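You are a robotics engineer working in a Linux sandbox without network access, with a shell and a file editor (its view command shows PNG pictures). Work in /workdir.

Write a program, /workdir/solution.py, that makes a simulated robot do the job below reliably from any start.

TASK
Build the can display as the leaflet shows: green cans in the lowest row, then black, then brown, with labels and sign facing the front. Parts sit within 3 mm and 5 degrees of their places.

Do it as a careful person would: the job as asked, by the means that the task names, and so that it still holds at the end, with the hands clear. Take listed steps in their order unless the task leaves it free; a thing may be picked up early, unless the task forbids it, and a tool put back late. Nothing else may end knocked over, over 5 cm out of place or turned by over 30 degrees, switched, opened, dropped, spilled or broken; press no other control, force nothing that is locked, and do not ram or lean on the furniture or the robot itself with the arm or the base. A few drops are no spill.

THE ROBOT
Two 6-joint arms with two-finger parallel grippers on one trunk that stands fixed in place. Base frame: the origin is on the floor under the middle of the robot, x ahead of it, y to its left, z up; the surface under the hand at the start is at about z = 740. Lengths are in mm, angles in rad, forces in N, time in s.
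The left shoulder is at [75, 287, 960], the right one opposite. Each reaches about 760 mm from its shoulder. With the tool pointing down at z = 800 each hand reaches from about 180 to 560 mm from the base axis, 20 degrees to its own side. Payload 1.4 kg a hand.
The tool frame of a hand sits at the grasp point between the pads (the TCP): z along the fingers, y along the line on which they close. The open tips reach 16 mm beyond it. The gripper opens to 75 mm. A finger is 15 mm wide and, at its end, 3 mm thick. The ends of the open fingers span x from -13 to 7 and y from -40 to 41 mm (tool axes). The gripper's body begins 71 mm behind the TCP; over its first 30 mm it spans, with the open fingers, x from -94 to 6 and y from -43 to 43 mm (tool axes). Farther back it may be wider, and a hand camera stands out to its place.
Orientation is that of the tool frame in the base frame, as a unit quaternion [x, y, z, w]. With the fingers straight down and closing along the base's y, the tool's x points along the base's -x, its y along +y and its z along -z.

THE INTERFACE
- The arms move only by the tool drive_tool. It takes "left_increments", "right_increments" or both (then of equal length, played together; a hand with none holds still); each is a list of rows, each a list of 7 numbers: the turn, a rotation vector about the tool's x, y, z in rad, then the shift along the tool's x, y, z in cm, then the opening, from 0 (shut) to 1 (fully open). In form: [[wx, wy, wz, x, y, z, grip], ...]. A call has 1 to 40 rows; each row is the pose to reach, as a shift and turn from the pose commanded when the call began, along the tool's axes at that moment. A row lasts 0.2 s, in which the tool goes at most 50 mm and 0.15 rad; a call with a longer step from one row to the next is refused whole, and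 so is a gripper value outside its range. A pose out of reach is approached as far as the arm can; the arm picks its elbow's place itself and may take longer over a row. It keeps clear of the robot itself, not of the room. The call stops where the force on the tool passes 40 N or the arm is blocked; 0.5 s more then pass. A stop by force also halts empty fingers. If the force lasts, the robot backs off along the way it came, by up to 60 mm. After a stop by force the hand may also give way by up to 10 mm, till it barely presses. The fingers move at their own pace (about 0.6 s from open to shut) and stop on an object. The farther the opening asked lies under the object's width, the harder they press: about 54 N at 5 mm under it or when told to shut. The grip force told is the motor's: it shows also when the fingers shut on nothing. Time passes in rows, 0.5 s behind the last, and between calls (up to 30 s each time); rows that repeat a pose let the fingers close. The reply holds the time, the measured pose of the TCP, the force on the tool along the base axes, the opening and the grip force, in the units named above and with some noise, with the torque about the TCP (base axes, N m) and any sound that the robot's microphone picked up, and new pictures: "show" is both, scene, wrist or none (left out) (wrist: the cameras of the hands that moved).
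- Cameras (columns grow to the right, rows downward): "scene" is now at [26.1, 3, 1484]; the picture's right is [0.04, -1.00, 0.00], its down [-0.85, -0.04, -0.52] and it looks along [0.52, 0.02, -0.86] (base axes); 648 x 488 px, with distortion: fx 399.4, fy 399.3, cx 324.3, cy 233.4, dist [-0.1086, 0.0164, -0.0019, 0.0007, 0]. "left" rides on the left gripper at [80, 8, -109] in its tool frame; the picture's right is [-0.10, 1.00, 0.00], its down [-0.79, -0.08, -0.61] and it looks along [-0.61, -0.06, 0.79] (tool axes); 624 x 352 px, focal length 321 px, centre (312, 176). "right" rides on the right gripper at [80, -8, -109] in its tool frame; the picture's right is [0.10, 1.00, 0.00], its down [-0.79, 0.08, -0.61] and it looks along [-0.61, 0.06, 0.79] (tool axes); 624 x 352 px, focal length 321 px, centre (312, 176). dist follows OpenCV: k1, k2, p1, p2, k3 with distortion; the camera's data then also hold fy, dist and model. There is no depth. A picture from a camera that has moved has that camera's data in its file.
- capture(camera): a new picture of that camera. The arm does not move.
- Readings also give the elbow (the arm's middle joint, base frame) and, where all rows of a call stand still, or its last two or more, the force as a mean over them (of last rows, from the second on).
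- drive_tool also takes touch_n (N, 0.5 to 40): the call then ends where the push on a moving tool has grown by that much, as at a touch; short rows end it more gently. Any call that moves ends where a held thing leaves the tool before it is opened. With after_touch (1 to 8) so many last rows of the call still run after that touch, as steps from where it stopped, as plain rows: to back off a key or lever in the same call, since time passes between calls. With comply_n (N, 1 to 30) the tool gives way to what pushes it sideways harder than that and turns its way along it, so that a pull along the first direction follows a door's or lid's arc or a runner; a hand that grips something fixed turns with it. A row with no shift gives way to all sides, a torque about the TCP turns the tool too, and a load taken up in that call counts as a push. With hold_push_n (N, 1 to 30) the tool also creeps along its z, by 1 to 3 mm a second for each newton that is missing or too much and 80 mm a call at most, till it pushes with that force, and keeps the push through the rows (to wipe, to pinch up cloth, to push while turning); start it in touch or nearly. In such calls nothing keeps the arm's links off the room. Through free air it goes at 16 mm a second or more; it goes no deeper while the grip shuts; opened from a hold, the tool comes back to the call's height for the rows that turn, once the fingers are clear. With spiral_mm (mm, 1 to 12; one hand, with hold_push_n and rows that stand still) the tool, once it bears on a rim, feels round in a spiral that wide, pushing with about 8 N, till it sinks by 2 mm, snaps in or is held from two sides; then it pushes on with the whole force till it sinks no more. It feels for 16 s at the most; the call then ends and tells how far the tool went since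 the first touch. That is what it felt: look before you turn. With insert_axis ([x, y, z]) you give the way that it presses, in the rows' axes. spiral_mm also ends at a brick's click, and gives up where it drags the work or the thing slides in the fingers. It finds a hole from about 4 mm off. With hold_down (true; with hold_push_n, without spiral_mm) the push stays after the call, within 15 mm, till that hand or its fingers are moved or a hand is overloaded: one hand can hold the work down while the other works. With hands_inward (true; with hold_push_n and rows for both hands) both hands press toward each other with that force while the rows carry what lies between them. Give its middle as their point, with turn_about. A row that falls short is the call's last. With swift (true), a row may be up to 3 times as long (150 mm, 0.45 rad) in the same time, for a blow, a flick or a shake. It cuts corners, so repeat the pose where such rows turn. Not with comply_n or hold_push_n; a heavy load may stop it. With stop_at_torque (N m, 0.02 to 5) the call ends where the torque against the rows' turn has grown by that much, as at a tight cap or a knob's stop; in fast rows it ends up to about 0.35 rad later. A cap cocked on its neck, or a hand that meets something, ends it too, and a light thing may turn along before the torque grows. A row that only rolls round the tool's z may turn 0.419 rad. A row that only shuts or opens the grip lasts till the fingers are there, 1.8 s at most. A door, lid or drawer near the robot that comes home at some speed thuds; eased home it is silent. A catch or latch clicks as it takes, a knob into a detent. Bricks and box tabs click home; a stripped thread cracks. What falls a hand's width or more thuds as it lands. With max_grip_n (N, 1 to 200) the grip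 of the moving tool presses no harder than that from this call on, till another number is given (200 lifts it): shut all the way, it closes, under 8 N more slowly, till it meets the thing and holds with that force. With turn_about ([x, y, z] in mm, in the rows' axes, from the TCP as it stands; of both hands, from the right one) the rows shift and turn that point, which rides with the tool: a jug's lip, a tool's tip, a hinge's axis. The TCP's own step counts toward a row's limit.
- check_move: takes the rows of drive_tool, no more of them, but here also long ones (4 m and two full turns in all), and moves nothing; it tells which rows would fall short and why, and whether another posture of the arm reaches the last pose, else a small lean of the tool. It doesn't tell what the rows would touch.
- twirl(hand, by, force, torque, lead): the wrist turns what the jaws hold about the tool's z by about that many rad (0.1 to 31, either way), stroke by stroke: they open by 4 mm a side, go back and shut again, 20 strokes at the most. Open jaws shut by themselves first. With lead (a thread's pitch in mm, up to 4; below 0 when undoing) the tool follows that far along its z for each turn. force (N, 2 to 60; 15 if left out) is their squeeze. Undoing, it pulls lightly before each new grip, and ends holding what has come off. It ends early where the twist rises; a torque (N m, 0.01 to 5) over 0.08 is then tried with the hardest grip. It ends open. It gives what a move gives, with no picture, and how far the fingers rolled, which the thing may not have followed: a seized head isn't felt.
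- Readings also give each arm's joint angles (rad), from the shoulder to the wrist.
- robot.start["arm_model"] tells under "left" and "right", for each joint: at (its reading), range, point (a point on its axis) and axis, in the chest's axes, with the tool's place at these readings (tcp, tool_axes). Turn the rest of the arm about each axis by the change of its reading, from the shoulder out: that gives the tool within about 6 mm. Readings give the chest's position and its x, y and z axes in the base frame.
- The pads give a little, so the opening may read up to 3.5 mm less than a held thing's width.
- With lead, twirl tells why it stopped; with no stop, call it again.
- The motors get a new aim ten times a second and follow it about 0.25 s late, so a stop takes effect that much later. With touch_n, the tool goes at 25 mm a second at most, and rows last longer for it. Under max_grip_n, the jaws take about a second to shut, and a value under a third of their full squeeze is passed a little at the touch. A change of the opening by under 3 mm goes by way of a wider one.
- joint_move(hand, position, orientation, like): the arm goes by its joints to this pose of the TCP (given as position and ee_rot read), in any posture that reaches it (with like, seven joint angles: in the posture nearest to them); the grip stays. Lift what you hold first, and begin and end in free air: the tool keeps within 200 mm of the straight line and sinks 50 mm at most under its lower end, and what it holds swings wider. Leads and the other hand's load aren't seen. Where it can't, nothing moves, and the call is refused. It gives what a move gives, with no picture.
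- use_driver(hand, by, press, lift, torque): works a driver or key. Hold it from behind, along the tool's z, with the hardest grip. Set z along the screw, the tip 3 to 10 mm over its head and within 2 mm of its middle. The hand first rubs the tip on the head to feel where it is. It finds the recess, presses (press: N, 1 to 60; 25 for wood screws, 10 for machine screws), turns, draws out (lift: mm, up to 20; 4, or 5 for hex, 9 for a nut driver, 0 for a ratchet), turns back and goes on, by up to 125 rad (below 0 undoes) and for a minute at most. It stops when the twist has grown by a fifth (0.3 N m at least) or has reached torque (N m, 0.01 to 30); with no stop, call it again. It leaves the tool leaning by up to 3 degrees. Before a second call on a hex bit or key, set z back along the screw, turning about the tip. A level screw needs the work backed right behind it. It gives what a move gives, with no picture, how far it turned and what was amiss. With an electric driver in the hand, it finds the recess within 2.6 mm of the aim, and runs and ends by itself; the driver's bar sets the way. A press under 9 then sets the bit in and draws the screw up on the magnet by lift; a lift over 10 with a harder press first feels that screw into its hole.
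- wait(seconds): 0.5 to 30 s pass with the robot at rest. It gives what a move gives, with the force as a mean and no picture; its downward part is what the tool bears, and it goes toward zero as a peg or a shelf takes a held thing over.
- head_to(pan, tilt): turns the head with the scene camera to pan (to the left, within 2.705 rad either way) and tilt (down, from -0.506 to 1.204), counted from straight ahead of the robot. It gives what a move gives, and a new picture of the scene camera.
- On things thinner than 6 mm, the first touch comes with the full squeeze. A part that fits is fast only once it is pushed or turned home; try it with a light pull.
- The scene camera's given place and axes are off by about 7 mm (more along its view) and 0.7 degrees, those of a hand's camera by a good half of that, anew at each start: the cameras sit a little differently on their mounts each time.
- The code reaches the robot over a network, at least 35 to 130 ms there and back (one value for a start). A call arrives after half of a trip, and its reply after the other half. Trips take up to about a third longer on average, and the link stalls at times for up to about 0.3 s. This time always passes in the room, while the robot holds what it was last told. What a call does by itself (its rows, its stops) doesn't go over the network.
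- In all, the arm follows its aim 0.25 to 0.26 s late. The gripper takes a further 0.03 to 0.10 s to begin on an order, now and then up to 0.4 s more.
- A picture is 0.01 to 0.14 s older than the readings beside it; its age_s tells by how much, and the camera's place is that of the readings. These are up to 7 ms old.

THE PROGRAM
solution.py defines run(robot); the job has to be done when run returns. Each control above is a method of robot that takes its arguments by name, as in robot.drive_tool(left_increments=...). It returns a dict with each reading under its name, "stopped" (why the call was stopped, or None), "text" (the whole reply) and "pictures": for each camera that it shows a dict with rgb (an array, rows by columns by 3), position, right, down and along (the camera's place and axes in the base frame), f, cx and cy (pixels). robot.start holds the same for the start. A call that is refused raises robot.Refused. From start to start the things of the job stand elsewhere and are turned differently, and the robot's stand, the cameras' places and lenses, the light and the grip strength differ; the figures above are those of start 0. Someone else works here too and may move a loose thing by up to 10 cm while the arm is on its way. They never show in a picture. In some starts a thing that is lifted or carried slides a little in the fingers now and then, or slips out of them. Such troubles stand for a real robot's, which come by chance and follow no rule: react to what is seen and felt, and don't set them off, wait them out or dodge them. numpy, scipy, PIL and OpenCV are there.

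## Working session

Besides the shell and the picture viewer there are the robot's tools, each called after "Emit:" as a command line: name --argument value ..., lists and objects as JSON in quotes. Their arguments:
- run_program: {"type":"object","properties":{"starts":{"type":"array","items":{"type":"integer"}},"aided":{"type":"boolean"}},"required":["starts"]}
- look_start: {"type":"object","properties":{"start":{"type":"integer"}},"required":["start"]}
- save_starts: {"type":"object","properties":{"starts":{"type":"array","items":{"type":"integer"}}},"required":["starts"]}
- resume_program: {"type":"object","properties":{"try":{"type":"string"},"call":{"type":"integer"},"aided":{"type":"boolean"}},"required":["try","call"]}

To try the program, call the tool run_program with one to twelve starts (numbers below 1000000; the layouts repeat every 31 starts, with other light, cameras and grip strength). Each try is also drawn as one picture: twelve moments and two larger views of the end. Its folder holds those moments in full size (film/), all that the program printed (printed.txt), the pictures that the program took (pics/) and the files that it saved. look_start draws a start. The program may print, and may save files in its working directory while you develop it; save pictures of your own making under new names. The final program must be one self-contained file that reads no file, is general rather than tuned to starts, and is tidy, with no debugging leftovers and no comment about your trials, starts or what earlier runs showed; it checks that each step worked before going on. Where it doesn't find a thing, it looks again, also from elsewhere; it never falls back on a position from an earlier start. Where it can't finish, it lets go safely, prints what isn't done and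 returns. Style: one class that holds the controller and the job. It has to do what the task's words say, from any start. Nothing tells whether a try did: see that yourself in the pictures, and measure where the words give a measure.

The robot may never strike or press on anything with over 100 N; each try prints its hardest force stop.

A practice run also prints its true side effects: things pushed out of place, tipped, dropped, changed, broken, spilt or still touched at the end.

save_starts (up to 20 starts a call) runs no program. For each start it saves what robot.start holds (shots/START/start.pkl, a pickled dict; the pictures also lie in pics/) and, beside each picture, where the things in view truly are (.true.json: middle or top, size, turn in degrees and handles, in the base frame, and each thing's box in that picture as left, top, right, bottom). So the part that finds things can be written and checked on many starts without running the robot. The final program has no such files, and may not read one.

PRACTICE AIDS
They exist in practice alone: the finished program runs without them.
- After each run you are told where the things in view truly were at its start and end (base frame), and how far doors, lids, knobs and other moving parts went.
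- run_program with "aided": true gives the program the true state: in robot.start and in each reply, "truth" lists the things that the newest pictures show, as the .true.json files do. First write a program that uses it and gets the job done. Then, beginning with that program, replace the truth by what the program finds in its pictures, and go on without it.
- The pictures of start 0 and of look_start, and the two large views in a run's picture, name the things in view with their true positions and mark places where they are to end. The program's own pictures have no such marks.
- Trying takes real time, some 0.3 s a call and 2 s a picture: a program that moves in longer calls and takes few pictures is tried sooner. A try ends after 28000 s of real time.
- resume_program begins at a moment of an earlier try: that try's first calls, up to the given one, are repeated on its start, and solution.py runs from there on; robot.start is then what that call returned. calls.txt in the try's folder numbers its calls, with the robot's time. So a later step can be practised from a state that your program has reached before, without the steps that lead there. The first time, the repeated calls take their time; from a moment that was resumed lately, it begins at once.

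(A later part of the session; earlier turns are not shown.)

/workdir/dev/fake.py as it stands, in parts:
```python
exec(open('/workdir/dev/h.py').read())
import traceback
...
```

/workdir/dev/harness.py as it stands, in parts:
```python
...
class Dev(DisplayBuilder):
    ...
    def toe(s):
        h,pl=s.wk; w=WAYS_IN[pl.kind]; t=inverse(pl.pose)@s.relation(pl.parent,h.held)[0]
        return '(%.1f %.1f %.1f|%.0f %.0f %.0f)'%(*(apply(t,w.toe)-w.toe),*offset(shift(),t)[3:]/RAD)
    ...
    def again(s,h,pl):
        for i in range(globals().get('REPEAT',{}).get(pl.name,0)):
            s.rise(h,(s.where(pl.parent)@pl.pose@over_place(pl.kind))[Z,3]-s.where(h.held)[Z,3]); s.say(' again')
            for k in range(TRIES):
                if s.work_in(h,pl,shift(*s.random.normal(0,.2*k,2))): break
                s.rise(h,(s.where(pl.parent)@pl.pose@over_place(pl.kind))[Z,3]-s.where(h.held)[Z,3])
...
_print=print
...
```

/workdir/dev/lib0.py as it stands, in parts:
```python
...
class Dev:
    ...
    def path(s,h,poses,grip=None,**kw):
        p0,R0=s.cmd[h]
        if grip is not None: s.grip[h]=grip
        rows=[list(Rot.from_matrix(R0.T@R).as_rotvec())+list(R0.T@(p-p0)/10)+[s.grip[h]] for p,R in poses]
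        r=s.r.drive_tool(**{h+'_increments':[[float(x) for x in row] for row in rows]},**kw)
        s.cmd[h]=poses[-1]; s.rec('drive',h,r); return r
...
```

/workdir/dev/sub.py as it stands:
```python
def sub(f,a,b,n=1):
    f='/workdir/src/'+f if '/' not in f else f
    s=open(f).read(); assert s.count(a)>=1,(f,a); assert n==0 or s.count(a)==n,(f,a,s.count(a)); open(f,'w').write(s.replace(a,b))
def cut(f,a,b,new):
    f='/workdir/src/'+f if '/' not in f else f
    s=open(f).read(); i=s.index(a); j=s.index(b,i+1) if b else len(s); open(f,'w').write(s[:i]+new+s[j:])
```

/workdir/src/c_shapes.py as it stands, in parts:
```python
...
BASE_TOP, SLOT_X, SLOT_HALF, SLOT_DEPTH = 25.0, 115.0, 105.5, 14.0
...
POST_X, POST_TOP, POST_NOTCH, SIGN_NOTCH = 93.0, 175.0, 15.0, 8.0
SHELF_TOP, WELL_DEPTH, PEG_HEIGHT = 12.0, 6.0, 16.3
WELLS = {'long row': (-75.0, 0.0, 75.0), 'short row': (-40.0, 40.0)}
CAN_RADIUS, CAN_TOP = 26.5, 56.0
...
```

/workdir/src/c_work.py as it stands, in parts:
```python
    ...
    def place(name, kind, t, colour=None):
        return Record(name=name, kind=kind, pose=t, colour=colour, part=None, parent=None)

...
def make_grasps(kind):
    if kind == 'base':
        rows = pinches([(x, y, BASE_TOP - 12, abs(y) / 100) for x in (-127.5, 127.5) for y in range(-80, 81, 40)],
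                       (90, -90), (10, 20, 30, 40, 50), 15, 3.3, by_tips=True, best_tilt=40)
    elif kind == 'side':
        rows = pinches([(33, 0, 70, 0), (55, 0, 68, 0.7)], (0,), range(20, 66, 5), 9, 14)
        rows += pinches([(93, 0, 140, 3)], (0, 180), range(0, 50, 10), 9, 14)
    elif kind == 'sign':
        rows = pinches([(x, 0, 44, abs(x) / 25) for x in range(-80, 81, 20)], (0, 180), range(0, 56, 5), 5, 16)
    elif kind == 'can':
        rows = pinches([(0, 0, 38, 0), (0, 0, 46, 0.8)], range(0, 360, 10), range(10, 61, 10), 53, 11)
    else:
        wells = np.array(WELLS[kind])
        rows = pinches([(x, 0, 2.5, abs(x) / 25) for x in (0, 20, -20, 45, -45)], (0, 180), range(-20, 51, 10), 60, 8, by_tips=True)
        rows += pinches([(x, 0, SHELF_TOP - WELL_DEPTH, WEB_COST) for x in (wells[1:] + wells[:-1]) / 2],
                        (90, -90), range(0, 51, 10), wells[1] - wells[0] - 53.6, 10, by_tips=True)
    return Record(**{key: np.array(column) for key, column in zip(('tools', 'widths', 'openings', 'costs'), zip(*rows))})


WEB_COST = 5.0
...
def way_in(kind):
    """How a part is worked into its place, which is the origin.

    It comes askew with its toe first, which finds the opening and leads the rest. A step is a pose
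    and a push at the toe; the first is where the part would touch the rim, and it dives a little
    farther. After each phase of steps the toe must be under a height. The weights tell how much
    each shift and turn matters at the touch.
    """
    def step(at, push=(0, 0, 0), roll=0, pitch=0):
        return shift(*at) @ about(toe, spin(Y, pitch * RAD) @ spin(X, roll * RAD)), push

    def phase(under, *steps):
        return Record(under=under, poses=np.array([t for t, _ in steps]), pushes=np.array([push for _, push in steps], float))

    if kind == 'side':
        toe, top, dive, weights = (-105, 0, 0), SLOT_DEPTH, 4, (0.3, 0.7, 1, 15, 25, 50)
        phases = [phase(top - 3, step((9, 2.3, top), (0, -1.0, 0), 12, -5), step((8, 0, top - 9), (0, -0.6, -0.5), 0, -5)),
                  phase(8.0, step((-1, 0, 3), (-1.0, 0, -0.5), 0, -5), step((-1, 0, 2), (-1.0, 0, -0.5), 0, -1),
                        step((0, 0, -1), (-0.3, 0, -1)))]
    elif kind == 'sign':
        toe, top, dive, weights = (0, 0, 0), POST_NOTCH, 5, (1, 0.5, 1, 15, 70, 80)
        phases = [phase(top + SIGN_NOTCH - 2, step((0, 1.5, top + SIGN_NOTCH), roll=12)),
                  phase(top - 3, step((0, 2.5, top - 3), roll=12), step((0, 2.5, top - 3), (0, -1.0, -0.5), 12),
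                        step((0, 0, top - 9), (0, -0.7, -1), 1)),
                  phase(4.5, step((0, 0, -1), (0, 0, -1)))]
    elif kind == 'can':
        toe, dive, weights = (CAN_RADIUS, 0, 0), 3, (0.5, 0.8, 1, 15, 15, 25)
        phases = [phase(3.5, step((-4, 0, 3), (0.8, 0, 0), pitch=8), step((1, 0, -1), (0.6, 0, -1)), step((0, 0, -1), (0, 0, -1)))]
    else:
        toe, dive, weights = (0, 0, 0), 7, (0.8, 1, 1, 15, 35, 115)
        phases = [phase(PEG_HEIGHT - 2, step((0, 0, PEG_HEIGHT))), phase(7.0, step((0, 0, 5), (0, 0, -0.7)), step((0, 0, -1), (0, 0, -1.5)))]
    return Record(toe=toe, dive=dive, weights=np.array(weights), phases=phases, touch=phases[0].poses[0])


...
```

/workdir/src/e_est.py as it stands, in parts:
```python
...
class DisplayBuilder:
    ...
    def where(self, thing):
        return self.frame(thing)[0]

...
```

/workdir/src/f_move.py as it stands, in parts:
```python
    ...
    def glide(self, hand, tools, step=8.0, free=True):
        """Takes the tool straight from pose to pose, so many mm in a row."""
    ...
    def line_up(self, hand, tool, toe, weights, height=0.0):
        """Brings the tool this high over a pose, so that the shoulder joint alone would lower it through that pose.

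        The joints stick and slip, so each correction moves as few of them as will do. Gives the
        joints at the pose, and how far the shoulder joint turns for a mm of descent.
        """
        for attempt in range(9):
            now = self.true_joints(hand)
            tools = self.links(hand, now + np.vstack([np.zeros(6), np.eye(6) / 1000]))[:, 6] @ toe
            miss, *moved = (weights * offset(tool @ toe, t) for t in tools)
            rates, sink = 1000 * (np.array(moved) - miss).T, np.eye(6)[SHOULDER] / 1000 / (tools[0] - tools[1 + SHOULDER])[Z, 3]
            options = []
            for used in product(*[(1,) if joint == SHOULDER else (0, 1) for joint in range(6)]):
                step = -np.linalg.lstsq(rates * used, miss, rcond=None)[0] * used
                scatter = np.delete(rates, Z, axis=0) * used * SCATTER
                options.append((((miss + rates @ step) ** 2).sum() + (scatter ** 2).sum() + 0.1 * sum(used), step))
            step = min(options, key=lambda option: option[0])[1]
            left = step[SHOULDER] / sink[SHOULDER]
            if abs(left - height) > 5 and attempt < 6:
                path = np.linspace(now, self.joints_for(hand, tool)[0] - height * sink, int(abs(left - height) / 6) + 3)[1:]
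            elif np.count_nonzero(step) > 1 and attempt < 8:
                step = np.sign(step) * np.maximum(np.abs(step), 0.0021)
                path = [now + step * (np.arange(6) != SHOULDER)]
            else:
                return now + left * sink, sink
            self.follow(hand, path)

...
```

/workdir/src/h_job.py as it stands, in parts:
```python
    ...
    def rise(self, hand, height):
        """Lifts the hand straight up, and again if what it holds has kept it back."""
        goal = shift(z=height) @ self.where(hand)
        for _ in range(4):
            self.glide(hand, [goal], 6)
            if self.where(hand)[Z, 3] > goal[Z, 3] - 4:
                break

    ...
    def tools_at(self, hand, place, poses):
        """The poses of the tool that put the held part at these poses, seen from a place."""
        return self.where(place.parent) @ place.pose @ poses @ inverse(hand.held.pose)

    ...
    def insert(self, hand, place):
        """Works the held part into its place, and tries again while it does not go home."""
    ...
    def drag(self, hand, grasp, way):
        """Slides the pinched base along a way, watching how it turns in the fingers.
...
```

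```bash
cd /workdir; cat src/g_plan.py src/z_run.py
```

```text
    # ---- planning: grasps, free spots and the base's way

    def loose(self, *kinds):
        return [part for part in self.of_kind(*kinds) if part.place is None and not part.lost]

    def grasp_costs(self, hand, part, t, among=None, solids=None, placing=False):
        """What each grasp of a part costs with the part at t; infinite if the hand cannot take it."""
        grasps = GRASPS[part.shape.kind]
        costs = np.full(len(grasps.costs), np.inf)
        chosen = np.arange(len(costs)) if among is None else np.flatnonzero(np.isfinite(among))
        tools = t @ grasps.tools[chosen]
        lifted = t @ (over_place(part.shape.kind) if placing else shift(z=LIFT)) @ grasps.tools[chosen]
        joints, leeway = self.joints_for(hand, np.array([tools, backed(tools, HOVER / 2), backed(tools), lifted]))
        leeway = leeway.min(axis=0)
        chosen, joints, leeway = chosen[leeway > 0.02], joints[:, leeway > 0.02], leeway[leeway > 0.02]
        if len(chosen):
            openings = np.minimum(grasps.openings, grasps.widths + 12) if placing else grasps.openings
            centres, radii = arm_balls(self.links(hand, joints[:3]), openings[chosen])
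            gaps = distances(centres, self.obstacles(part) if solids is None else solids)
            body = centres[..., FINGERS:, :]
            own = np.minimum(distances(body, solids_of(part.shape.boxes, t, part.shape.round)), body[..., Z] - TABLE)
            gaps[..., FINGERS:] = np.minimum(gaps[..., FINGERS:], own) - 3
            gaps = (gaps - radii).min(axis=(0, 2))
            strain = 0.12 / (leeway + 0.04) + 8 / np.maximum(gaps, 1) + 0.5 * np.abs(joints[0, :, 4] - np.pi / 2) ** 2
            costs[chosen] = np.where(gaps > 1.5, grasps.costs[chosen] + strain, np.inf)
        return costs

    def plan(self, part, goals, for_good):
        """The cheapest way to take a part straight to one of the goals: (cost, hand, grasp, goal)."""
        best = (np.inf, None, None, None)
        for hand in self.hands:
            here = self.grasp_costs(hand, part, self.where(part))
            if for_good:
                here[GRASPS[part.shape.kind].costs >= WEB_COST] = np.inf
            for goal in goals:
                total = here + self.grasp_costs(hand, part, goal, here, placing=True)
                if total.min() < best[0]:
                    best = (total.min(), hand, total.argmin(), goal)
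        return best

    def free_spots(self, part, zone):
        """Poses where a part would stand clear of the others and of a zone. A panel stays in its groove."""
        here, step, count = self.where(part), 2.5, 30000
        if part.shape.pale:
            return np.array([self.where(self.room) @ part.home @ shift(x) for x in range(-60, 61, 10)])
        grid = np.stack(np.meshgrid(np.arange(150, 850, step), np.arange(-600, 700, step), TABLE + 10, indexing='ij'), axis=-1)[:, :, 0]
        local = apply(inverse(self.where(self.room)), grid)
        others = self.solids([other for other in self.known(*STOCK) if other is not part and other is not self.base])
        space = np.min([distances(grid, others + self.in_room(self.room.rest)) - (26 if part.shape.round else 18),
                        distances(grid, zone) - 3, distances(grid, self.in_room(self.room.solids)) - 4,
                        local[..., X] - self.room.front - 8], axis=0)
        spots = spin(Z, self.random.uniform(-np.pi, np.pi, count))
        spots[:, :3, 3] = self.random.uniform((240, -480, TABLE), (680, 560, TABLE), (count, 3))
        near = self.random.normal(0, (60, 40, 0.3), (count * 2 // 3, 3)) * self.random.uniform(0.2, 1.5, (count * 2 // 3, 1))
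        spots[:len(near), :2, 3] = here[:2, 3] + near[:, :2]
        if not part.shape.round:
            spots[:len(near), :2, :2] = spin(Z, yaw_of(here) + near[:, 2])[:, :2, :2]
        for point in part.shape.hull:
            cells = np.round((apply(spots, [point])[:, 0, :2] - grid[0, 0, :2]) / step).astype(int)
            spots = spots[space[tuple(np.clip(cells, 0, np.array(space.shape) - 1).T)] > 0]
        return spots

    def find_spot(self, part, zone, goals=None):
        """A free spot that a part can be taken to, and from which it can go on to a goal if any are given."""
        grasps, start = GRASPS[part.shape.kind], self.where(part)
        here = [self.grasp_costs(hand, part, start) for hand in self.hands]
        there = [np.min([self.grasp_costs(hand, part, goal, placing=True) for goal in goals], axis=0) if goals
                 else np.zeros_like(grasps.costs) for hand in self.hands]
        there = np.where(grasps.costs < WEB_COST, there, np.inf)
        if np.isinf(here).all() or np.isinf(there).all():
            return np.inf, None
        spots = self.free_spots(part, zone)
        moved = norm(spots[:, :3, 3] - start[:3, 3]) + (0 if part.shape.round else 60) * norm(spots[:, :3, X] - start[:3, X])
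        reach = np.min([norm(spots[:, :2, 3] - hand.arm.root[:2]) for hand in self.hands], axis=0)
        effort = (moved + 3 * np.maximum(reach - 450, 0)) / 100
        order = np.argsort(effort + self.random.exponential(0.3, len(spots)))
        solids, found = self.obstacles(part), []
        for i in np.concatenate([order[:20], order[20:400:10], order[400::max(len(order) // 40, 1)]]):
            costs = [self.grasp_costs(hand, part, spots[i], np.minimum(a, b), solids) for hand, a, b in zip(self.hands, here, there)]
            total = np.min(np.add(here, costs)) + np.min(there + costs) + effort[i]
            if np.isfinite(total):
                found.append((total, spots[i]))
            if len(found) == 8:
                break
        return min(found, key=lambda entry: entry[0], default=(np.inf, None))

    def in_zone(self, zone):
        return [part for part in self.loose('long row', 'short row', 'can')
                if distances(apply(self.where(part), part.shape.hull), zone).min() < 0]

    def plan_clearing(self, zone):
        """The moves, as (part, spot), that empty a zone, or None."""
        waiting, moves = self.in_zone(zone), []
        real = [(part, part.pose) for part in waiting]
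        while waiting:
            found = ((part, self.find_spot(part, zone)[1]) for part in waiting)
            part, spot = next(((part, spot) for part, spot in found if spot is not None), (None, None))
            if part is None:
                break
            part.pose = spot
            waiting.remove(part)
            moves.append((part, spot))
        for part, t in real:
            part.pose = t
        return None if waiting else moves

    def zone_for(self, part):
        """The room that a hand needs to take a part that others hem in."""
        solids, best = self.obstacles(*self.loose('long row', 'short row', 'can')), (np.inf, None)
        for hand in self.hands:
            costs = self.grasp_costs(hand, part, self.where(part), solids=solids)
            for grasp in np.argsort(costs)[:min(30, np.isfinite(costs).sum())]:
                tool = self.where(part) @ GRASPS[part.shape.kind].tools[grasp]
                zone = solids_of([((-45, -48, -70), (10, 48, TIP)), ((55, -30, -150), (118, 30, -88))], tool)
                best = min(best, (costs[grasp] + 5 * len(self.in_zone(zone)), zone), key=lambda entry: entry[0])
        return best[1]

    def base_ways(self, margin):
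        """Ways, as lists of poses, on which the base can slide to its place and face the robot."""
        base = self.base
        fixed = self.obstacles(base, *self.of_kind('long row', 'short row'))
        start = self.where(base)
        (x0, y0), yaw = start[:2, 3], yaw_of(start)

        def gap(poses):
            return distances(apply(np.array(poses), base.shape.hull), fixed).min()

        def rightmost(x, yaws, least):
            return next((y for y in np.arange(BASE_SPOT[Y], 330, 3.0) if gap([flat(x, y, a) for a in yaws]) > least), None)

        near = max(BASE_SPOT[X], apply(self.where(self.room), (self.room.front, 100, TABLE))[X] + 122)
        end, turn = rightmost(near, [FACING], 16), wrap(FACING - yaw)
        ways = []
        for turn in [turn] + [turn - np.sign(turn) * 2 * np.pi] * int(abs(turn) > 2.7):
            for x in near + np.array([0, 40, 80, 120]):
                y = rightmost(x, yaw + turn * np.linspace(0, 1, 25), margin)
                for first in ([], [(x0, y, yaw)], [(x, y0, yaw)]) if None not in (y, end) else ():
                    stops = np.array([(x0, y0, yaw), *first, (x, y, yaw), (x, y, yaw + turn), (near, end, yaw + turn)])
                    way = [flat(*stop) for a, b in zip(stops, stops[1:])
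                           for stop in np.linspace(a, b, int(norm((b - a) * (1, 1, 170)) / 12 + 1.8))[1:]]
                    if way and gap(way) > min(gap([start]) - 2, margin - 3, 12):
                        ways.append(way)
                        break
        return ways, None if end is None else flat(near, end, FACING)

    def plan_stroke(self, way):
        """The hand and grasp that take the base farthest along a way, and how many poses that is."""
        base = self.base
        solids, best = self.obstacles(base) + solids_of(TRUNK[:1], shift(45)), (-np.inf, None, None, 0)
        for hand in self.hands:
            alive = worst = self.grasp_costs(hand, base, self.where(base), solids=solids)
            last = None
            for count, t in enumerate(way, 1):
                rolls = self.joints_for(hand, t @ GRASPS['base'].tools)[0][:, 5]
                alive = self.grasp_costs(hand, base, t, alive, solids)
                alive[(np.abs(rolls) > 1.85) | (np.abs(rolls - (rolls if last is None else last)) > 1)] = np.inf
                worst, last = np.maximum(worst, alive), rolls
                if np.isinf(worst).all():
                    break
                merit = count - 2 * worst.min() + 8 * (count == len(way))
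                best = max(best, (merit, hand, worst.argmin(), count), key=lambda entry: entry[0])
        return best[1:]


def run(robot):
    DisplayBuilder(robot).build()
```

```bash
cd /workdir; cat src/h_job.py
```

```text
    # ---- finding the parts

    def overview(self):
        """Finds the room and the parts from the head. Tells whether the base and its sides are among them."""
        for hand in self.hands:
            self.park(hand)
        for pan, tilt in ((0.0, 1.02), (-0.35, 1.0), (0.35, 1.0), (0.0, 1.02)):
            self.turn_head(pan, tilt)
            view = self.look(self.head)
            self.discover(view)
            if pan == 0 and len(self.of_kind('base', 'side')) == 3:
                self.map_room(view)
                self.base, = self.of_kind('base')
                for place in self.places:
                    place.parent = self.base
                self.look(self.head)
                return True
        return False

    def survey(self, hand, *kinds):
        """Looks at parts through a hand's camera, which also calibrates the arm. Tells whether all are found."""
        self.forget_strays()
        found = self.known(*kinds)
        points = self.points_of(found) if found else np.array([(450.0, 330 * hand.side, TABLE)])
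        self.park(self.other(hand))
        if len(found) < sum(STOCK[kind] for kind in kinds):
            self.discover(self.peek(hand, points + self.random.normal(0, (90, 90, 0))) or self.look(self.head))
            return False
        self.peek(hand, points, count=2)
        for part in found:
            if part.shape.marks is not None and (hand is self.left or part is not self.base):
                self.find_front(part)
        return True

    def forget_strays(self):
        """Takes cans and shelves for lost once they have twice not been where they should."""
        for part in self.loose('can', 'long row', 'short row'):
            part.lost = part.misses >= 2

    def turn_head(self, pan, tilt):
        self.take_readings(self.robot.head_to(pan=pan, tilt=tilt))
        self.loosen(self.head, spread(1.0, 0.2))

    def map_room(self, view):
        """Notes the table's edges, the wall, the leaflet, the other goods and the panels' rest."""
        room, camera = self.room, self.where(view)
        room.parent, room.pose = Record(parent=None, pose=view.pose, slot=view.slot), inverse(camera)
        room.front, room.left, leaflet = find_room(view, camera)
        goods = min([self.where(can)[Y, 3] for can in self.of_kind('can')], default=-470.0)
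        room.solids = solids_of([((-400, room.left + 10, 0), (1200, 1200, 2000)),
                                 ((150, -1000, 0), (900, goods - 46, TABLE + 28)),
                                 ((150, -1000, 0), (900, goods - 85, TABLE + 110))], shift())
        if leaflet is not None:
            room.solids += solids_of([((0, -LEAFLET_HALF, 0), (160, LEAFLET_HALF, LEAFLET_HEIGHT))], leaflet)
        panels = self.of_kind('side', 'sign')
        middle = min((self.where(side) for side in self.of_kind('side')), key=lambda t: t[Y, 3])
        room.rest = solids_of([((-90, -60, 0), (90, 60, 20))], flat(*middle[:2, 3], yaw_of(middle)))
        for panel in panels:
            panel.home = self.where(panel)
            self.loosen(panel, spread((15, 1, 0), (0, 0, 0.5)))

    def points_of(self, parts):
        return np.vstack([apply(self.where(part), part.shape.hull[::3]) for part in parts])

    def find_front(self, part):
        """Looks at a part from one side and the other till its print has told which way it faces."""
        for attempt in range(6):
            if part.front > SURE_OF_FRONT:
                return
            t = self.where(part) @ spin(Z, np.pi * (attempt % 2))
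            hand = self.hands[(attempt // 2 + int(t[Y, 3] - 200 * t[Y, Y] < 0)) % 2]
            self.park(self.other(hand))
            if part.shape.round:
                self.peek(hand, self.points_of([part]), unit(self.where(part)[:3, 3] - hand.arm.root) * (-1, -1, 0))
            else:
                self.peek(hand, apply(t, part.shape.marks), -t[:3, Y])

    def refind(self, view, part, reach):
        """Looks for a part that is not where it was, within so many mm. Tells whether it was found."""
        near = self.where(part)[:2, 3]
        floor = REST_FLOOR if part.shape.pale else TABLE
        for fit in self.search(view, part.shape, floor, np.maximum(near - reach, (150, -650)), np.minimum(near + reach, (820, 650)), 1, part):
            if fit.share > 0.58:
                if part.shape.round or part.shape.symmetric:
                    period = 1e-6 if part.shape.round else np.pi
                    gap = yaw_of(self.where(part)) - yaw_of(fit.place)
                    turn = spin(Z, gap - wrap(gap, period))
                    fit.place, part.label, part.front = fit.place @ turn, 0 * part.label, 0.3 * part.front * part.shape.symmetric
                self.put(part, None, fit.place, self.standing_doubt(part.shape, 5, 3))
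                part.lost = False
                fit = self.fit_part(view, part)
                if fit and fit.good:
                    self.take_fit(view, part, fit)
                    self.read_print(view, part)
                return True
        return False

    def check_room(self):
        """Looks from the head for loose parts that someone has moved."""
        view = self.look(self.head)
        for number in view.missed:
            if self.parts[number].parent is None:
                self.refind(view, self.parts[number], 130)
        return view

    def locate(self, part):
        """Makes sure where a part is, looking from one place after another and ever farther round."""
        for attempt in range(6):
            if attempt % 3:
                hand = min(self.hands, key=lambda hand: abs(hand.arm.root[Y] - self.where(part)[Y, 3]))
                view = self.peek(hand, self.points_of([part]))
            else:
                for hand in self.hands:
                    self.park(hand)
                view = self.look(self.head)
            if view and (part.number in view.seen or self.refind(view, part, 130 if attempt < 3 else 700)):
                return
        part.lost = True
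        raise RuntimeError(f'a {part.shape.kind} is not to be found')

    # ---- handling one part

    def reach_for(self, hand, part, grasp):
        """Brings the open fingers round a part, guided by the hand's camera, and shuts them on it."""
        grasps, planned = GRASPS[part.shape.kind], self.where(part)
        tool = grasps.tools[grasp]
        self.park(self.other(hand))
        self.set_grip(hand, grasps.openings[grasp])
        self.travel(hand, backed(planned @ tool))
        for far in (HOVER, 24.0) if part.shape.kind == 'base' else (HOVER, HOVER):
            view = self.look(hand)
            if part.number not in view.seen and not self.refind(view, part, 130):
                self.locate(part)
                raise RuntimeError(f'a {part.shape.kind} was not where it had been')
            moved = offset(planned @ tool, self.where(part) @ tool)
            if norm(moved[:3]) > 30 or norm(moved[3:]) > 12 * RAD:
                raise RuntimeError(f'a {part.shape.kind} was not as it had been')
            above = backed(self.where(part) @ tool, far)
            if part.shape.kind != 'base' and norm(offset(self.where(hand), above)[:3]) < 5:
                break
            self.glide(hand, [above])
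            self.line_up(hand, above, shift(), np.array([0.3, 0.8, 0.3, 20, 10, 20]))
        tool = self.where(part) @ tool
        self.glide(hand, [backed(tool, 18)], 12)
        self.glide(hand, [tool], 6, free=False)
        self.drive(hand, [hand.aim] * 3, [0.0] * 3)
        hand.width = hand.opening
        if not -5 < hand.opening - grasps.widths[grasp] < 3.5:
            self.set_grip(hand, grasps.openings[grasp])
            self.glide(hand, [backed(self.where(hand))], 12)
            self.loosen(part, self.standing_doubt(part.shape, 5, 4))
            raise RuntimeError(f'the fingers shut to {hand.width:.0f} mm, not on the {part.shape.kind}')

    def pick(self, hand, part, grasp, lift=LIFT):
        self.reach_for(hand, part, grasp)
        tool, meant = self.relation(part, hand)[0], GRASPS[part.shape.kind].tools[grasp]
        across = unit(tool[:3, Y] * (1, 1, 0)) if part.shape.round else meant[:3, Y]
        centring = (meant - tool)[:3, 3] @ across * EY, np.cross(tool[:3, Y], across) @ tool[:3, :3]
        self.put(part, hand, inverse(tool @ nudge(np.concatenate(centring))), spread(0.6, 0.7))
        hand.held, part.label = part, 0.3 * part.label
        part.home = self.relation(self.room, part)[0]
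        self.rise(hand, lift)
        self.watch(hand)

    def rise(self, hand, height):
        """Lifts the hand straight up, and again if what it holds has kept it back."""
        goal = shift(z=height) @ self.where(hand)
        for _ in range(4):
            self.glide(hand, [goal], 6)
            if self.where(hand)[Z, 3] > goal[Z, 3] - 4:
                break

    def watch(self, hand, *cameras):
        """Checks that a part is still in the fingers and sees how it sits there, first through these cameras."""
        part = hand.held
        if hand.opening < hand.width - 3:
            self.attach(part, None)
            hand.held, part.lost = None, True
            raise RuntimeError(f'a {part.shape.kind} slipped out of the fingers')
        for mm, degrees in ((1.0, 1.2), (7.0, 10.0)):
            slip = adjoint(inverse(part.pose)) * spread((mm, 0.1, mm), (degrees / 10, degrees, degrees / 10))
            self.covariance[np.ix_(part.slot, part.slot)] += slip @ slip.T
            views = [self.look(camera) for camera in (*cameras, hand)]
            if any(part.number in view.seen for view in views) and part.number not in views[0].missed:
                break

    def let_go(self, hand):
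        """Opens the fingers, draws the hand back and sees how the part stands."""
        part = hand.held
        self.attach(part, None)
        hand.held = None
        self.set_grip(hand, min(hand.width + (13 if part.shape.round else 22), FULL_OPENING))
        self.glide(hand, [backed(self.where(hand))], 12)
        self.loosen(part, spread(2.0, 2.0))
        return self.look(hand)

    def set_down(self, hand, spot):
        part = hand.held
        self.travel(hand, shift(z=LIFT) @ spot @ inverse(part.pose))
        self.watch(hand)
        self.glide(hand, [shift(z=z) @ spot @ inverse(part.pose) for z in (6, -2)], 5, free=False)
        self.let_go(hand)
        if not part.shape.pale:
            self.lay_flat(part, 0.3)

    def shunt(self, part, spot):
        """Takes a part to another spot on the table."""
        cost, hand, grasp, _ = self.plan(part, [spot], for_good=False)
        if np.isinf(cost):
            raise RuntimeError(f'a {part.shape.kind} cannot be moved aside')
        self.pick(hand, part, grasp, 2.0 if part.shape.pale else LIFT)
        if part.shape.pale:
            self.glide(hand, [shift(z=z) @ spot @ inverse(part.pose) for z in (2, -1)], free=False)
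            self.let_go(hand)
        else:
            self.set_down(hand, spot)

    def miss(self, part, place):
        """How far a part's underside is beside and above its place (mm), and how far it is turned (degrees)."""
        t = inverse(place.pose) @ self.relation(place.parent, part)[0]
        feet = part.shape.hull[part.shape.hull[:, Z] < 0.5]
        off = apply(t @ spin(Z, -yaw_of(t)) if part.shape.round else t, feet) - feet
        return norm(off[:, :2]).max(), np.abs(off[:, Z]).max(), norm(offset(shift(), t)[3:]) / RAD

    def tools_at(self, hand, place, poses):
        """The poses of the tool that put the held part at these poses, seen from a place."""
        return self.where(place.parent) @ place.pose @ poses @ inverse(hand.held.pose)

    def work_in(self, hand, place, stray):
        """One try at the way into a place, watched by the other hand. Tells whether the part went home."""
        part, way, other = hand.held, WAYS_IN[place.kind], self.other(hand)
        for _ in range(2):
            self.watch(hand, other)
            toe = part.pose @ shift(*way.toe)
            touch, sink = self.line_up(hand, self.tools_at(hand, place, stray @ way.touch), toe, way.weights, 10.0)
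        for phase in way.phases:
            stops = self.joints_for(hand, self.tools_at(hand, place, phase.poses))[0]
            pushes = phase.pushes @ (self.where(place.parent) @ place.pose)[:3, :3].T
            if phase is way.phases[0]:
                stops, pushes = np.vstack([[touch + way.dive * sink] * 2, stops[1:]]), np.vstack([NONE, pushes])
            self.press(hand, stops, pushes, apply(part.pose, way.toe))
            self.loosen(self.base, spread((0.2, 0.2, 0), (0, 0, 0.05)))
            self.watch(hand, other)
            if apply(inverse(place.pose) @ self.relation(place.parent, part)[0], way.toe)[Z] > phase.under:
                return False
        beside, above, _ = self.miss(part, place)
        return beside < 5 and above < way.phases[-1].under

    def insert(self, hand, place):
        """Works the held part into its place, and tries again while it does not go home."""
        over = over_place(place.kind)
        self.travel(hand, self.tools_at(hand, place, over))
        self.take_post(self.other(hand), hand.held)
        for attempt in range(TRIES):
            if self.work_in(hand, place, shift(*self.random.normal(0, min(0.2 * attempt, 1.2), 2))):
                return
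            self.rise(hand, (self.where(place.parent) @ place.pose @ over - self.where(hand.held))[Z, 3])
        raise RuntimeError(f'the {place.name} did not go in')

    # ---- the job

    def drag(self, hand, grasp, way):
        """Slides the pinched base along a way, watching how it turns in the fingers.

        The soft arm is asked for the table's friction and for what it falls behind on top.
        """
        base = self.base
        pinch, poses = self.relation(base, hand)[0], np.array([self.where(base), *way])
        steps = np.array([(*(b - a)[:2, 3], wrap(yaw_of(b) - yaw_of(a)) * BASE_GYRATION) for a, b in zip(poses, poses[1:])])
        poses, rub = poses[1:], -BASE_DRAG * unit(steps)
        forces = rub * (1, 1, 0)
        moments = rub * EZ * BASE_GYRATION + np.cross((poses - poses @ pinch)[:, :3, 3], forces) * EZ
        slip, behind = shift(), np.zeros(6)
        self.attach(base, hand)
        try:
            for first in [*range(0, len(way), 3), len(way) - 1]:
                rows = slice(first, first + 3)
                path = self.joints_for(hand, poses[rows] @ slip @ pinch)[0]
                self.drive(hand, self.aims_for(hand, path, np.c_[forces, moments][rows]) + behind)
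                behind = np.clip(behind + 0.5 * (path[-1] - self.true_joints(hand)), -0.2, 0.2)
                play = adjoint(shift(*pinch[:3, 3])) * spread((0.5, 2, 1), (1, 1, 3))
                self.covariance[np.ix_(base.slot, base.slot)] += play @ play.T
                seen = base.number in self.look(hand).seen
                self.lay_flat(base, 0.7)
                t = self.relation(base, hand)[0] @ inverse(pinch)
                slip = flat(*t[:2, 3], yaw_of(t), 0)
                astray = norm(self.where(base)[:3, 3] - poses[rows][-1, :3, 3])
                if not seen or astray > 25 or abs(yaw_of(slip)) > 16 * RAD or hand.opening < hand.width - 3:
                    break
        finally:
            self.attach(base, None)
            self.set_grip(hand, GRASPS['base'].openings[grasp])
            self.glide(hand, [shift(z=HOVER) @ self.where(hand)], 12)
            t = self.where(base)
            self.put(base, None, flat(*t[:2, 3], yaw_of(t)), self.standing_doubt(base.shape, 6, 2.5))
        self.look(hand)

    def lay_flat(self, part, within):
        t = self.where(part)
        self.pin(None, part, flat(*t[:2, 3], yaw_of(t)), spread((FREE, FREE, within), (within, within, FREE)))

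    def set_base(self):
        """One step towards a base that stands near and faces the robot. Tells whether it does."""
        if self.base.number not in self.check_room().seen:
            self.locate(self.base)
        options = []
        for margin, penalty in ((24, 0), (14, 0.8), (7, 3), (2, 6)):
            ways, end = self.base_ways(margin)
            if end is None:
                raise RuntimeError('there is no room for the base')
            miss = offset(end, self.where(self.base))
            if norm(miss[:3]) < 25 and abs(miss[5]) < 3.5 * RAD:
                return True
            for way in ways:
                grown = self.base.shape.boxes + np.outer((-1, 1), (0.7 * margin,) * 3)
                zone = [solid for t in way[::-1] for solid in solids_of(grown, t)]
                options.append((len(self.in_zone(zone)) + len(way) / 25 + penalty, way, zone))
        for _, way, zone in sorted(options, key=lambda option: option[0]):
            moves = self.plan_clearing(zone + self.solids([self.base]))
            if moves is None:
                continue
            for part, spot in moves:
                self.shunt(part, spot)
            hand, grasp, count = self.plan_stroke(way)
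            if count:
                self.reach_for(hand, self.base, grasp)
                self.drag(hand, grasp, way[:count])
                return False
        raise RuntimeError('the base cannot be turned')

    def fill(self, place):
        """One step towards a filled place. Tells whether it is filled."""
        self.check_room()
        for part in self.of_kind(place.kind):
            if part.lost:
                self.locate(part)
        parts = [part for part in self.loose(place.kind) if place.colour is None or self.colour_of(part) == place.colour]
        if not parts:
            raise RuntimeError(f'no part is left for the {place.name}')
        goal = self.where(self.base) @ place.pose
        goals = [goal, goal @ spin(Z, np.pi)] if place.kind.endswith('row') else [goal]
        parts.sort(key=lambda part: norm(self.where(part)[:3, 3] - goal[:3, 3]))
        if place.kind == 'side' or norm(self.where(parts[0])[:3, 3] - goal[:3, 3]) < 35:
            parts = parts[:1]
        for part in parts if place.colour else ():
            self.find_front(part)
        plans = [(*self.plan(part, goals, for_good=True), part) for part in parts]
        cost, hand, grasp, end, part = min(plans, key=lambda plan: plan[0])
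        if cost > GOOD_PLAN:
            spots = [(*self.find_spot(other, self.display_zone(), goals), other) for other in parts]
            detour, spot, other = min(spots, key=lambda entry: entry[0])
            if detour < 2 * cost - GOOD_PLAN:
                self.shunt(other, spot)
                return False
        if np.isinf(cost):
            self.make_way(parts)
            return False
        self.pick(hand, part, grasp)
        self.turn_belief(part, yaw_of(inverse(end) @ goal))
        self.insert(hand, place)
        self.let_go(hand)
        return self.accept(part, place, hand, self.look(self.other(hand)))

    def display_zone(self):
        return solids_of([((-160, -200, 0), (160, 140, 200))], self.where(self.base))

    def make_way(self, parts):
        """Moves aside what keeps the hand from one of these parts."""
        for part in parts:
            zone = self.zone_for(part)
            for other in self.in_zone(zone) if zone else ():
                spot = None if other is part else self.find_spot(other, zone + self.display_zone())[1]
                if spot is not None:
                    return self.shunt(other, spot)
        raise RuntimeError(f'no {parts[0].shape.kind} is within reach')

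    def accept(self, part, place, hand, view):
        """Takes a part to be in its place if the cameras show that it is."""
        for attempt in range(3):
            beside, above, turn = self.miss(part, place)
            if view and part.number in view.seen and beside < 4 and above < 2.5 and turn < 3.5:
                if place.colour and self.colour_of(part) != place.colour:
                    return False
                place.part, part.place = part, place
                self.attach(part, self.base)
                play = spread((0.6, 0.6, 0.4), (0.4, 0.4, FREE if part.shape.round else 0.3))
                self.pin(self.base, part, place.pose, play)
                return True
            self.loosen(part, spread(1.5, 2.0) * (1 + attempt))
            view = self.peek(hand, self.points_of([part])) if attempt < 2 else None
        return False

    def free_hands(self):
        """Sets down what a hand still holds, where it can be taken again."""
        for hand in self.hands:
            part = hand.held
            if part is None:
                continue
            if part.shape.pale:
                self.insert(hand, Record(name='panel', kind='side', parent=self.room, pose=part.home))
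                self.let_go(hand)
                continue
            spots = self.free_spots(part, self.display_zone())
            spots = spots[self.joints_for(hand, spots @ inverse(part.pose))[1] > 0.1][:300]
            above = self.joints_for(hand, shift(z=LIFT) @ spots @ inverse(part.pose))[0]
            self.set_down(hand, spots[self.clearance(hand, above, self.obstacles()).argmax()])

    def persist(self, step, *arguments):
        """Repeats a step of the job till it tells that it is done."""
        for _ in range(ATTEMPTS):
            try:
                self.free_hands()
                if step(*arguments):
                    return
            except RuntimeError as setback:
                print('Setback:', setback)
        raise RuntimeError('too many attempts')

    def explore(self):
        self.persist(self.overview)
        for hand, *kinds in ((self.right, 'base'), (self.right, 'side', 'sign'), (self.right, 'can'),
                             (self.left, 'long row', 'short row'), (self.left, 'base')):
            self.persist(self.survey, hand, *kinds)

    def build(self):
        self.explore()
        self.persist(self.set_base)
        for place in self.places:
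            self.persist(self.fill, place)
        for hand in self.hands:
            self.park(hand)
```

```bash
cd /workdir; cat dev/harness.py dev/mk.sh dev/wk.sh dev/s.sh dev/sub.py; ls runs 2>/dev/null | tail; ls
```

```text
# ======== dev harness
import zlib, pickle, time, traceback, os
np.set_printoptions(precision=1,suppress=True,linewidth=200)
NAMES={'display base':'base','stepped side':'side','three-well shelf':'long row','two-well shelf':'short row','header sign':'sign'}
class Proxy:
    def __init__(s,r,n=0): s.r=r; s.start=r.start; s.Refused=r.Refused; s.n=n; s.t=0; s.truth={}; s.last=None; s.say=lambda *a:0
    def __getattr__(s,k):
        f=getattr(s.r,k)
        def g(**a):
            r=f(**a); s.n+=1; s.t=r.get('t',s.t); s.last=r
            if r.get('truth'): s.truth=r['truth']
            odd=[l for l in r['text'].split('\n') if not l.startswith(('t:','left_','right_','chest','head pan','truth','left joints allow','right joints allow')) and l.strip()]
            if odd and k!='capture' and hasattr(s,'say'): s.say('TEXT',' | '.join(odd)[:400])
            return r
        return g
def tparts(T):
    return [(NAMES.get(t['name'],'can'),t) for t in T if t['name'] in NAMES or 'slim' in t['name']]
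def nm(p): return '%s%d'%(p.shape.kind[:4],p.number)
class Dev(DisplayBuilder):
    lv=0; fits=[]
    def say(s,*a): print('[%d %.0fs]'%(s.robot.n,s.robot.t),*a,file=s.logf,flush=True)
    def snap(s):
        d={k:v for k,v in vars(s).items() if k not in('robot','logf','fits','wk','tr')}; pickle.dump(d,open('snap_%d.pkl'%s.robot.n,'wb'))
    def fit_part(s,v,p,*a):
        f=super().fit_part(v,p,*a)
        if f: s.fits.append((p,f))
        return f
    def look(s,c):
        s.fits=[]; d=pickle.dumps({k:v for k,v in vars(s).items() if k not in('robot','logf','fits','wk','tr')}); v=super().look(c)
        p=dict(s.robot.last['pictures'][c.name]); p['rgb']=cv2.imencode('.png',p['rgb'])[1]; pickle.dump((zlib.compress(d,1),c.name,p,s.robot.truth),open('look_%d.pkl'%s.robot.n,'wb'))
        L={p.number:(p,f) for p,f in s.fits}
        held=[h.held for h in s.hands if h.held is not None]
        if globals().get('LOOKS') or v.missed or any(p.number not in v.seen and c is not s.head for p in held): s.say('  look',c.name,len(v.seen),'seen;',*['%s%s%.2f/%.2f/%.0f'%(nm(p),':' if f.good else '*',f.share,f.lead,f.surprise) for p,f in L.values() if not f.good or p in held])
        vars(v).pop('solids',None); im=np.clip(v.image*np.where(v.mask,1,.6)[...,None],0,255).astype(np.uint8)[:,:,::-1]; k=1.5
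        im=cv2.resize(im,None,fx=k,fy=k,interpolation=cv2.INTER_CUBIC); C=s.where(v)
        for p in s.parts:
            if p.lost: continue
            t=s.where(p); e=s.visible_edges(v,C,p.shape,t,p); col=(0,255,0) if p.number in v.seen else (0,0,255) if p.number in v.missed else (255,0,255)
            for u in project(v,apply(inverse(C)@t,e[:,0])): cv2.circle(im,tuple(np.round(((u+.5)*k-.5)*16).astype(int)),11,col,-1,cv2.LINE_AA,4)
        im=im[::-1,::-1].copy() if v.parent is not None else im; cv2.putText(im,str(s.robot.n),(5,25),0,.8,(0,255,255),2)
        cv2.imwrite('v%04d.jpg'%s.robot.n,im,[1,88]); return v
    def truth_of(s,p):
        c=[t for k,t in tparts(s.robot.truth) if k==p.shape.kind]
        if not c: return None
        w=apply(s.where(p),p.shape.boxes.reshape(-1,3)); w=(w.min(0)+w.max(0))/2; t=min(c,key=lambda t:norm(w-t['centre']))
        return t if norm(w-t['centre'])<60 else None
    def tell(s,p):
        t=s.truth_of(p); w=s.where(p)
        return '%s est %s yaw %.1f tilt %.1f'%(nm(p),w[:3,3],yaw_of(w)/RAD,tilt_of(w)/RAD)+('' if t is None else ' TRUE %s %s %s z%s'%(t['centre'],t['yaw'],t['tilt'],t['foot_top_z']))
    def persist(s,step,*a):
        s.snap(); (step==s.fill or step==s.set_base) and s.say('STEP',a[0].name if a else step.__name__); super().persist(step,*a)
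    def free_hands(s):
        s.snap(); super().free_hands()
    def reach_for(s,h,p,g):
        G=GRASPS[p.shape.kind]; s.say(' reach',h.name,s.tell(p),'grasp',g,G.tools[g][:3,3],'tilt %.0f'%(180-tilt_of(G.tools[g])/RAD))
        super().reach_for(h,p,g); v=offset(G.tools[g],s.relation(p,h)[0]); s.say('  shut %.1f off'%h.opening,v[:3],v[3:]/RAD)
    def line_up(s,h,tool,toe,w,height=0.):
        n=s.robot.n; r=super().line_up(h,tool,toe,w,height); v=offset(tool@toe,s.links(h,r[0])[6]@toe)
        if height: s.say('   lined',s.robot.n-n,v[:3],v[3:]/RAD,s.tell(h.held).partition('TRUE')[2])
        return r
    def work_in(s,h,pl,stray):
        s.tr=[]; s.wk=(h,pl); s.pressed=False
        try: r=super().work_in(h,pl,stray)
        finally: s.wk=None
        s.say('  work',r,*s.tr,s.tell(h.held).partition('TRUE')[2]); return r
    wk=None
    def toe(s):
        h,pl=s.wk; w=WAYS_IN[pl.kind]; t=inverse(pl.pose)@s.relation(pl.parent,h.held)[0]
        return '(%.1f %.1f %.1f|%.0f %.0f %.0f)'%(*(apply(t,w.toe)-w.toe),*offset(shift(),t)[3:]/RAD)
    def press(s,*a):
        super().press(*a); s.pressed=True
    def watch(s,h,*c):
        super().watch(h,*c)
        if s.wk and s.pressed: s.tr.append(s.toe())
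    def take_post(s,h,p):
        t=time.process_time(); super().take_post(h,p); s.say('  post',(s.where(h)@h.mount)[:3,3]-s.where(p)[:3,3],'cpu %.1f'%(time.process_time()-t))
    def miss(s,p,pl):
        m=super().miss(p,pl)
        s.say('  miss %s %.1f %.1f %.1f'%(nm(p),*m),*s.off(p,pl)); return m
    def off(s,p,pl,at=np.eye(4)):
        v=offset(at,inverse(pl.pose)@s.relation(pl.parent,p)[0]); return v[:3],v[3:]/RAD,s.tell(p).partition('TRUE')[2]
    def let_go(s,h):
        p=h.held; v=super().let_go(h); s.say(' let go',s.tell(p)); return v
    def lay_flat(s,p,w):
        super().lay_flat(p,w)
        if s.dr and globals().get('VERB'): s.say('     ',s.tell(p))
    def shunt(s,p,spot): s.say(' shunt',nm(p),spot[:2,3],'%.0f'%(yaw_of(spot)/RAD)); super().shunt(p,spot)
    def insert(s,h,pl): s.pl=pl; s.snap(); s.say(' insert',pl.name); super().insert(h,pl); s.again(h,pl)
    def again(s,h,pl):
        for i in range(globals().get('REPEAT',{}).get(pl.name,0)):
            s.rise(h,(s.where(pl.parent)@pl.pose@over_place(pl.kind))[Z,3]-s.where(h.held)[Z,3]); s.say(' again')
            for k in range(TRIES):
                if s.work_in(h,pl,shift(*s.random.normal(0,.2*k,2))): break
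                s.rise(h,(s.where(pl.parent)@pl.pose@over_place(pl.kind))[Z,3]-s.where(h.held)[Z,3])
    def drag(s,h,g,way):
        s.snap(); s.say(' drag',len(way),way[-1][:2,3],'%.0f'%(yaw_of(way[-1])/RAD)); s.dr=(s.relation(s.base,h)[0],way); super().drag(h,g,way); s.dr=None; s.say(' dragged',s.tell(s.base))
    dr=None
    def drive(s,h,aims,grips=None):
        super().drive(h,aims,grips)
        if globals().get('VERB'): s.say('    J',np.round(h.joints,3).tolist(),'aim',np.round(h.aim,3).tolist(),h.command[:3,3],s.robot.last[h.name+'_contact_force'],s.robot.last[h.name+'_moment'])
        if s.dr and grips is None and globals().get('VERB'):
            t=s.where(h)@inverse(s.dr[0]); fr=link_frames(h.arm,h.joints); ax,pv=joint_axes(h.arm,fr); J=np.c_[np.cross(ax,fr[6,:3,3]-pv),ax]
            w=np.linalg.solve(J,(h.joints-h.aim-h.lags[h.way,range(6)])*STIFFNESS)
            s.say('   at',t[:3,3],'yaw %.1f tilt %.1f open %.1f'%(yaw_of(t)/RAD,tilt_of(t)/RAD,h.opening),'F',w[:3],'M',w[3:].round(-1))
    def explore(s):
        super().explore(); s.say('surveyed',len(s.parts),'room %.0f %.0f'%(s.room.front,s.room.left),*['%s:%.2f'%(nm(p),p.front) for p in s.parts if p.front],*[s.colour_of(p) for p in s.of_kind('can')])
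_print=print
def start_dev(robot,snap=None):
    global print
    if snap:
        b=Dev.__new__(Dev); vars(b).update(pickle.load(open('/workdir/runs/%s/snap_%d.pkl'%snap,'rb'))); b.robot=Proxy(robot,snap[1])
        for p in b.parts: p.shape=SHAPES[p.shape.kind]
        for old,new in zip(b.places,make_places()): old.pose=new.pose
    else: b=Dev(Proxy(robot))
    b.logf=open('log.txt','w'); b.robot.say=b.say
    def print(*a,**k):
        if not k: b.say('PRINT',*a); _print('[%d]'%b.robot.n,*a)
        else: _print(*a,**k)
    return b
def run(robot):
    b=start_dev(robot,globals().get('SNAP'))
    try: main(b)
    except Exception: b.say(traceback.format_exc()); _print(traceback.format_exc()[-150:])
    b.snap(); _print('calls',b.robot.n,'t',b.robot.t,'placed',sum(p.part is not None for p in b.places))
#!/bin/bash
# usage: mk.sh 'python code defining main(b) [and SNAP]'
cd /workdir; { cat src/*.py dev/harness.py; echo "$1"; } > solution.py; python3 -m py_compile solution.py
#!/bin/bash
# wk.sh RUN : one line per insertion
cd /workdir; for d in runs/$1*; do echo -n "== $d"; grep -h " insert\| work \|PRINT\|TEXT\| again\| let go\| shunt\| drag " $d/log.txt | sed 's/  */ /g' | awk '/ insert /{printf "\n%s %s %s %s:",$1,$4,$5,$6; next} / again/{printf " |"; next} / shunt/{printf "\n%s shunt %s",$1,$4; next} / drag /{printf "\n%s drag",$1; next} /PRINT|TEXT/{printf " !%s", substr($0,index($0,$4),60); next} / let go/{next} {match($0,/z\[[0-9]+/); z=substr($0,RSTART+2,RLENGTH-2); n=gsub(/\(/,"("); printf " %s%d/%s",substr($4,1,1),n,z}'; echo; done | cut -c1-${2:-240}
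s () 
{ 
    sed 's/  */ /g; s/\.0,/,/g; s/\.0\]/]/g' runs/$1/log.txt | awk -v a=$2 -v b=$3 '{n=substr($1,2)+0} n>=a&&n<=b' | cut -c1-${4:-190}
}
def sub(f,a,b,n=1):
    f='/workdir/src/'+f if '/' not in f else f
    s=open(f).read(); assert s.count(a)>=1,(f,a); assert n==0 or s.count(a)==n,(f,a,s.count(a)); open(f,'w').write(s.replace(a,b))
def cut(f,a,b,new):
    f='/workdir/src/'+f if '/' not in f else f
    s=open(f).read(); i=s.index(a); j=s.index(b,i+1) if b else len(s); open(f,'w').write(s[:i]+new+s[j:])
024_start7
025_start7
026_start1
026_start11
026_start6
026_start7
027_start1
027_start11
027_start6
027_start7
__pycache__
dev
pics
runs
shots
solution.py
src
src_bak1
start0
```

```bash
cd /workdir; cp -r src src_bak2; cat > /tmp/e1.py <<'EOF'
import sys; sys.path.insert(0,'/workdir/dev')
from sub import *
sub('c_shapes.py','12.0, 6.0, 16.3','12.0, 5.0, 16.3')
sub('c_work.py','(x, 0, SHELF_TOP - WELL_DEPTH, WEB_COST)','(x, 0, SHELF_TOP - WELL_DEPTH - 1, WEB_COST)')
sub('c_work.py',"toe, top, dive, weights = (-105, 0, 0), SLOT_DEPTH, 4, (0.3","toe, top, hover, dive, weights = (-105, 0, 0), SLOT_DEPTH, 10, 4, (0.3")
sub('c_work.py',"toe, top, dive, weights = (0, 0, 0), POST_NOTCH, 5, (1,","toe, top, hover, dive, weights = (0, 0, 0), POST_NOTCH, 10, 5, (1,")
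sub('c_work.py',"toe, dive, weights = (CAN_RADIUS, 0, 0), 3, (0.5","toe, hover, dive, weights = (CAN_RADIUS, 0, 0), 9, 3, (0.5")
sub('c_work.py',"step((-4, 0, 3), (0.8, 0, 0), pitch=8), step((1, 0, -1), (0.6, 0, -1)), step((0, 0, -1), (0, 0, -1)))]","step((-4, 0, 2), (0.8, 0, 0), pitch=8), step((1, 0, -2), (0.6, 0, -1)), step((0, 0, -2), (0, 0, -1)))]")
sub('c_work.py',"toe, dive, weights = (0, 0, 0), 7, (0.8","toe, hover, dive, weights = (0, 0, 0), 6, 7, (0.8")
sub('c_work.py',"phase(PEG_HEIGHT - 2, step","phase(PEG_HEIGHT - 0.8, step")
sub('c_work.py',"Record(toe=toe, dive=dive,","Record(toe=toe, hover=hover, dive=dive,")
sub('c_work.py',"""A step is a pose
    and a push at the toe; the first is where the part would touch the rim, and it dives a little
    farther. After each phase of steps the toe must be under a height. The weights tell how much
    each shift and turn matters at the touch.""","""A step is a pose
    and a push at the toe. The first is where the part would touch the rim: it is lined up hovering
    over that, and dives a little farther. After each phase of steps the toe must be under a height.
    The weights tell how much each shift and turn matters at the touch.""")
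sub('f_move.py',"if abs(left - height) > 5 and","if abs(left - height) > 4 and")
sub('h_job.py',"way.weights, 10.0)","way.weights, way.hover)")
sub('h_job.py',"""            self.rise(hand, (self.where(place.parent) @ place.pose @ over - self.where(hand.held))[Z, 3])
""","""            self.rise(hand, (self.where(place.parent) @ place.pose @ over - self.where(hand.held))[Z, 3])
            self.glide(hand, [self.tools_at(hand, place, over)])
""")
sub('h_job.py',"""            if any(part.number in view.seen for view in views) and part.number not in views[0].missed:
                break""","""            shares = [share for view in views for other, share in view.odd if other is part]
            if part.number not in views[0].missed and any([part.number in view.seen for view in views] + [max(shares, default=0) > 0.7]):
                break""")
sub('h_job.py',"except RuntimeError as setback:","except (RuntimeError, self.robot.Refused) as setback:")
H='/workdir/dev/harness.py'
cut(H,"    def again(s,h,pl):","    def drag(s","")
sub(H,"; s.again(h,pl)","")
sub(H,"            r=f(**a); s.n+=1;","""            if time.time()-T0>60*globals().get('LIMIT',75): raise TimeoutError('dev limit')
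            t0=time.time(); r=f(**a); WALL[k]=WALL.get(k,0)+time.time()-t0; s.n+=1;""")
sub(H,"class Proxy:","T0=time.time(); WALL={}\nclass Proxy:")
sub(H,"_print('calls',b.robot.n,'t',b.robot.t,","_print('wall %.0f cpu %.0f'%(time.time()-T0,time.process_time()),{k:round(v) for k,v in WALL.items()},'calls',b.robot.n,'t',b.robot.t,")
EOF
python3 /tmp/e1.py; dev/mk.sh "ATTEMPTS=6; TRIES=8; LIMIT=70
def main(b): b.build()"; du -sh runs; df -h /workdir | tail -1
```

```text
3.3G	runs
/dev/vda        252G  5.1G   77G   7% /
```

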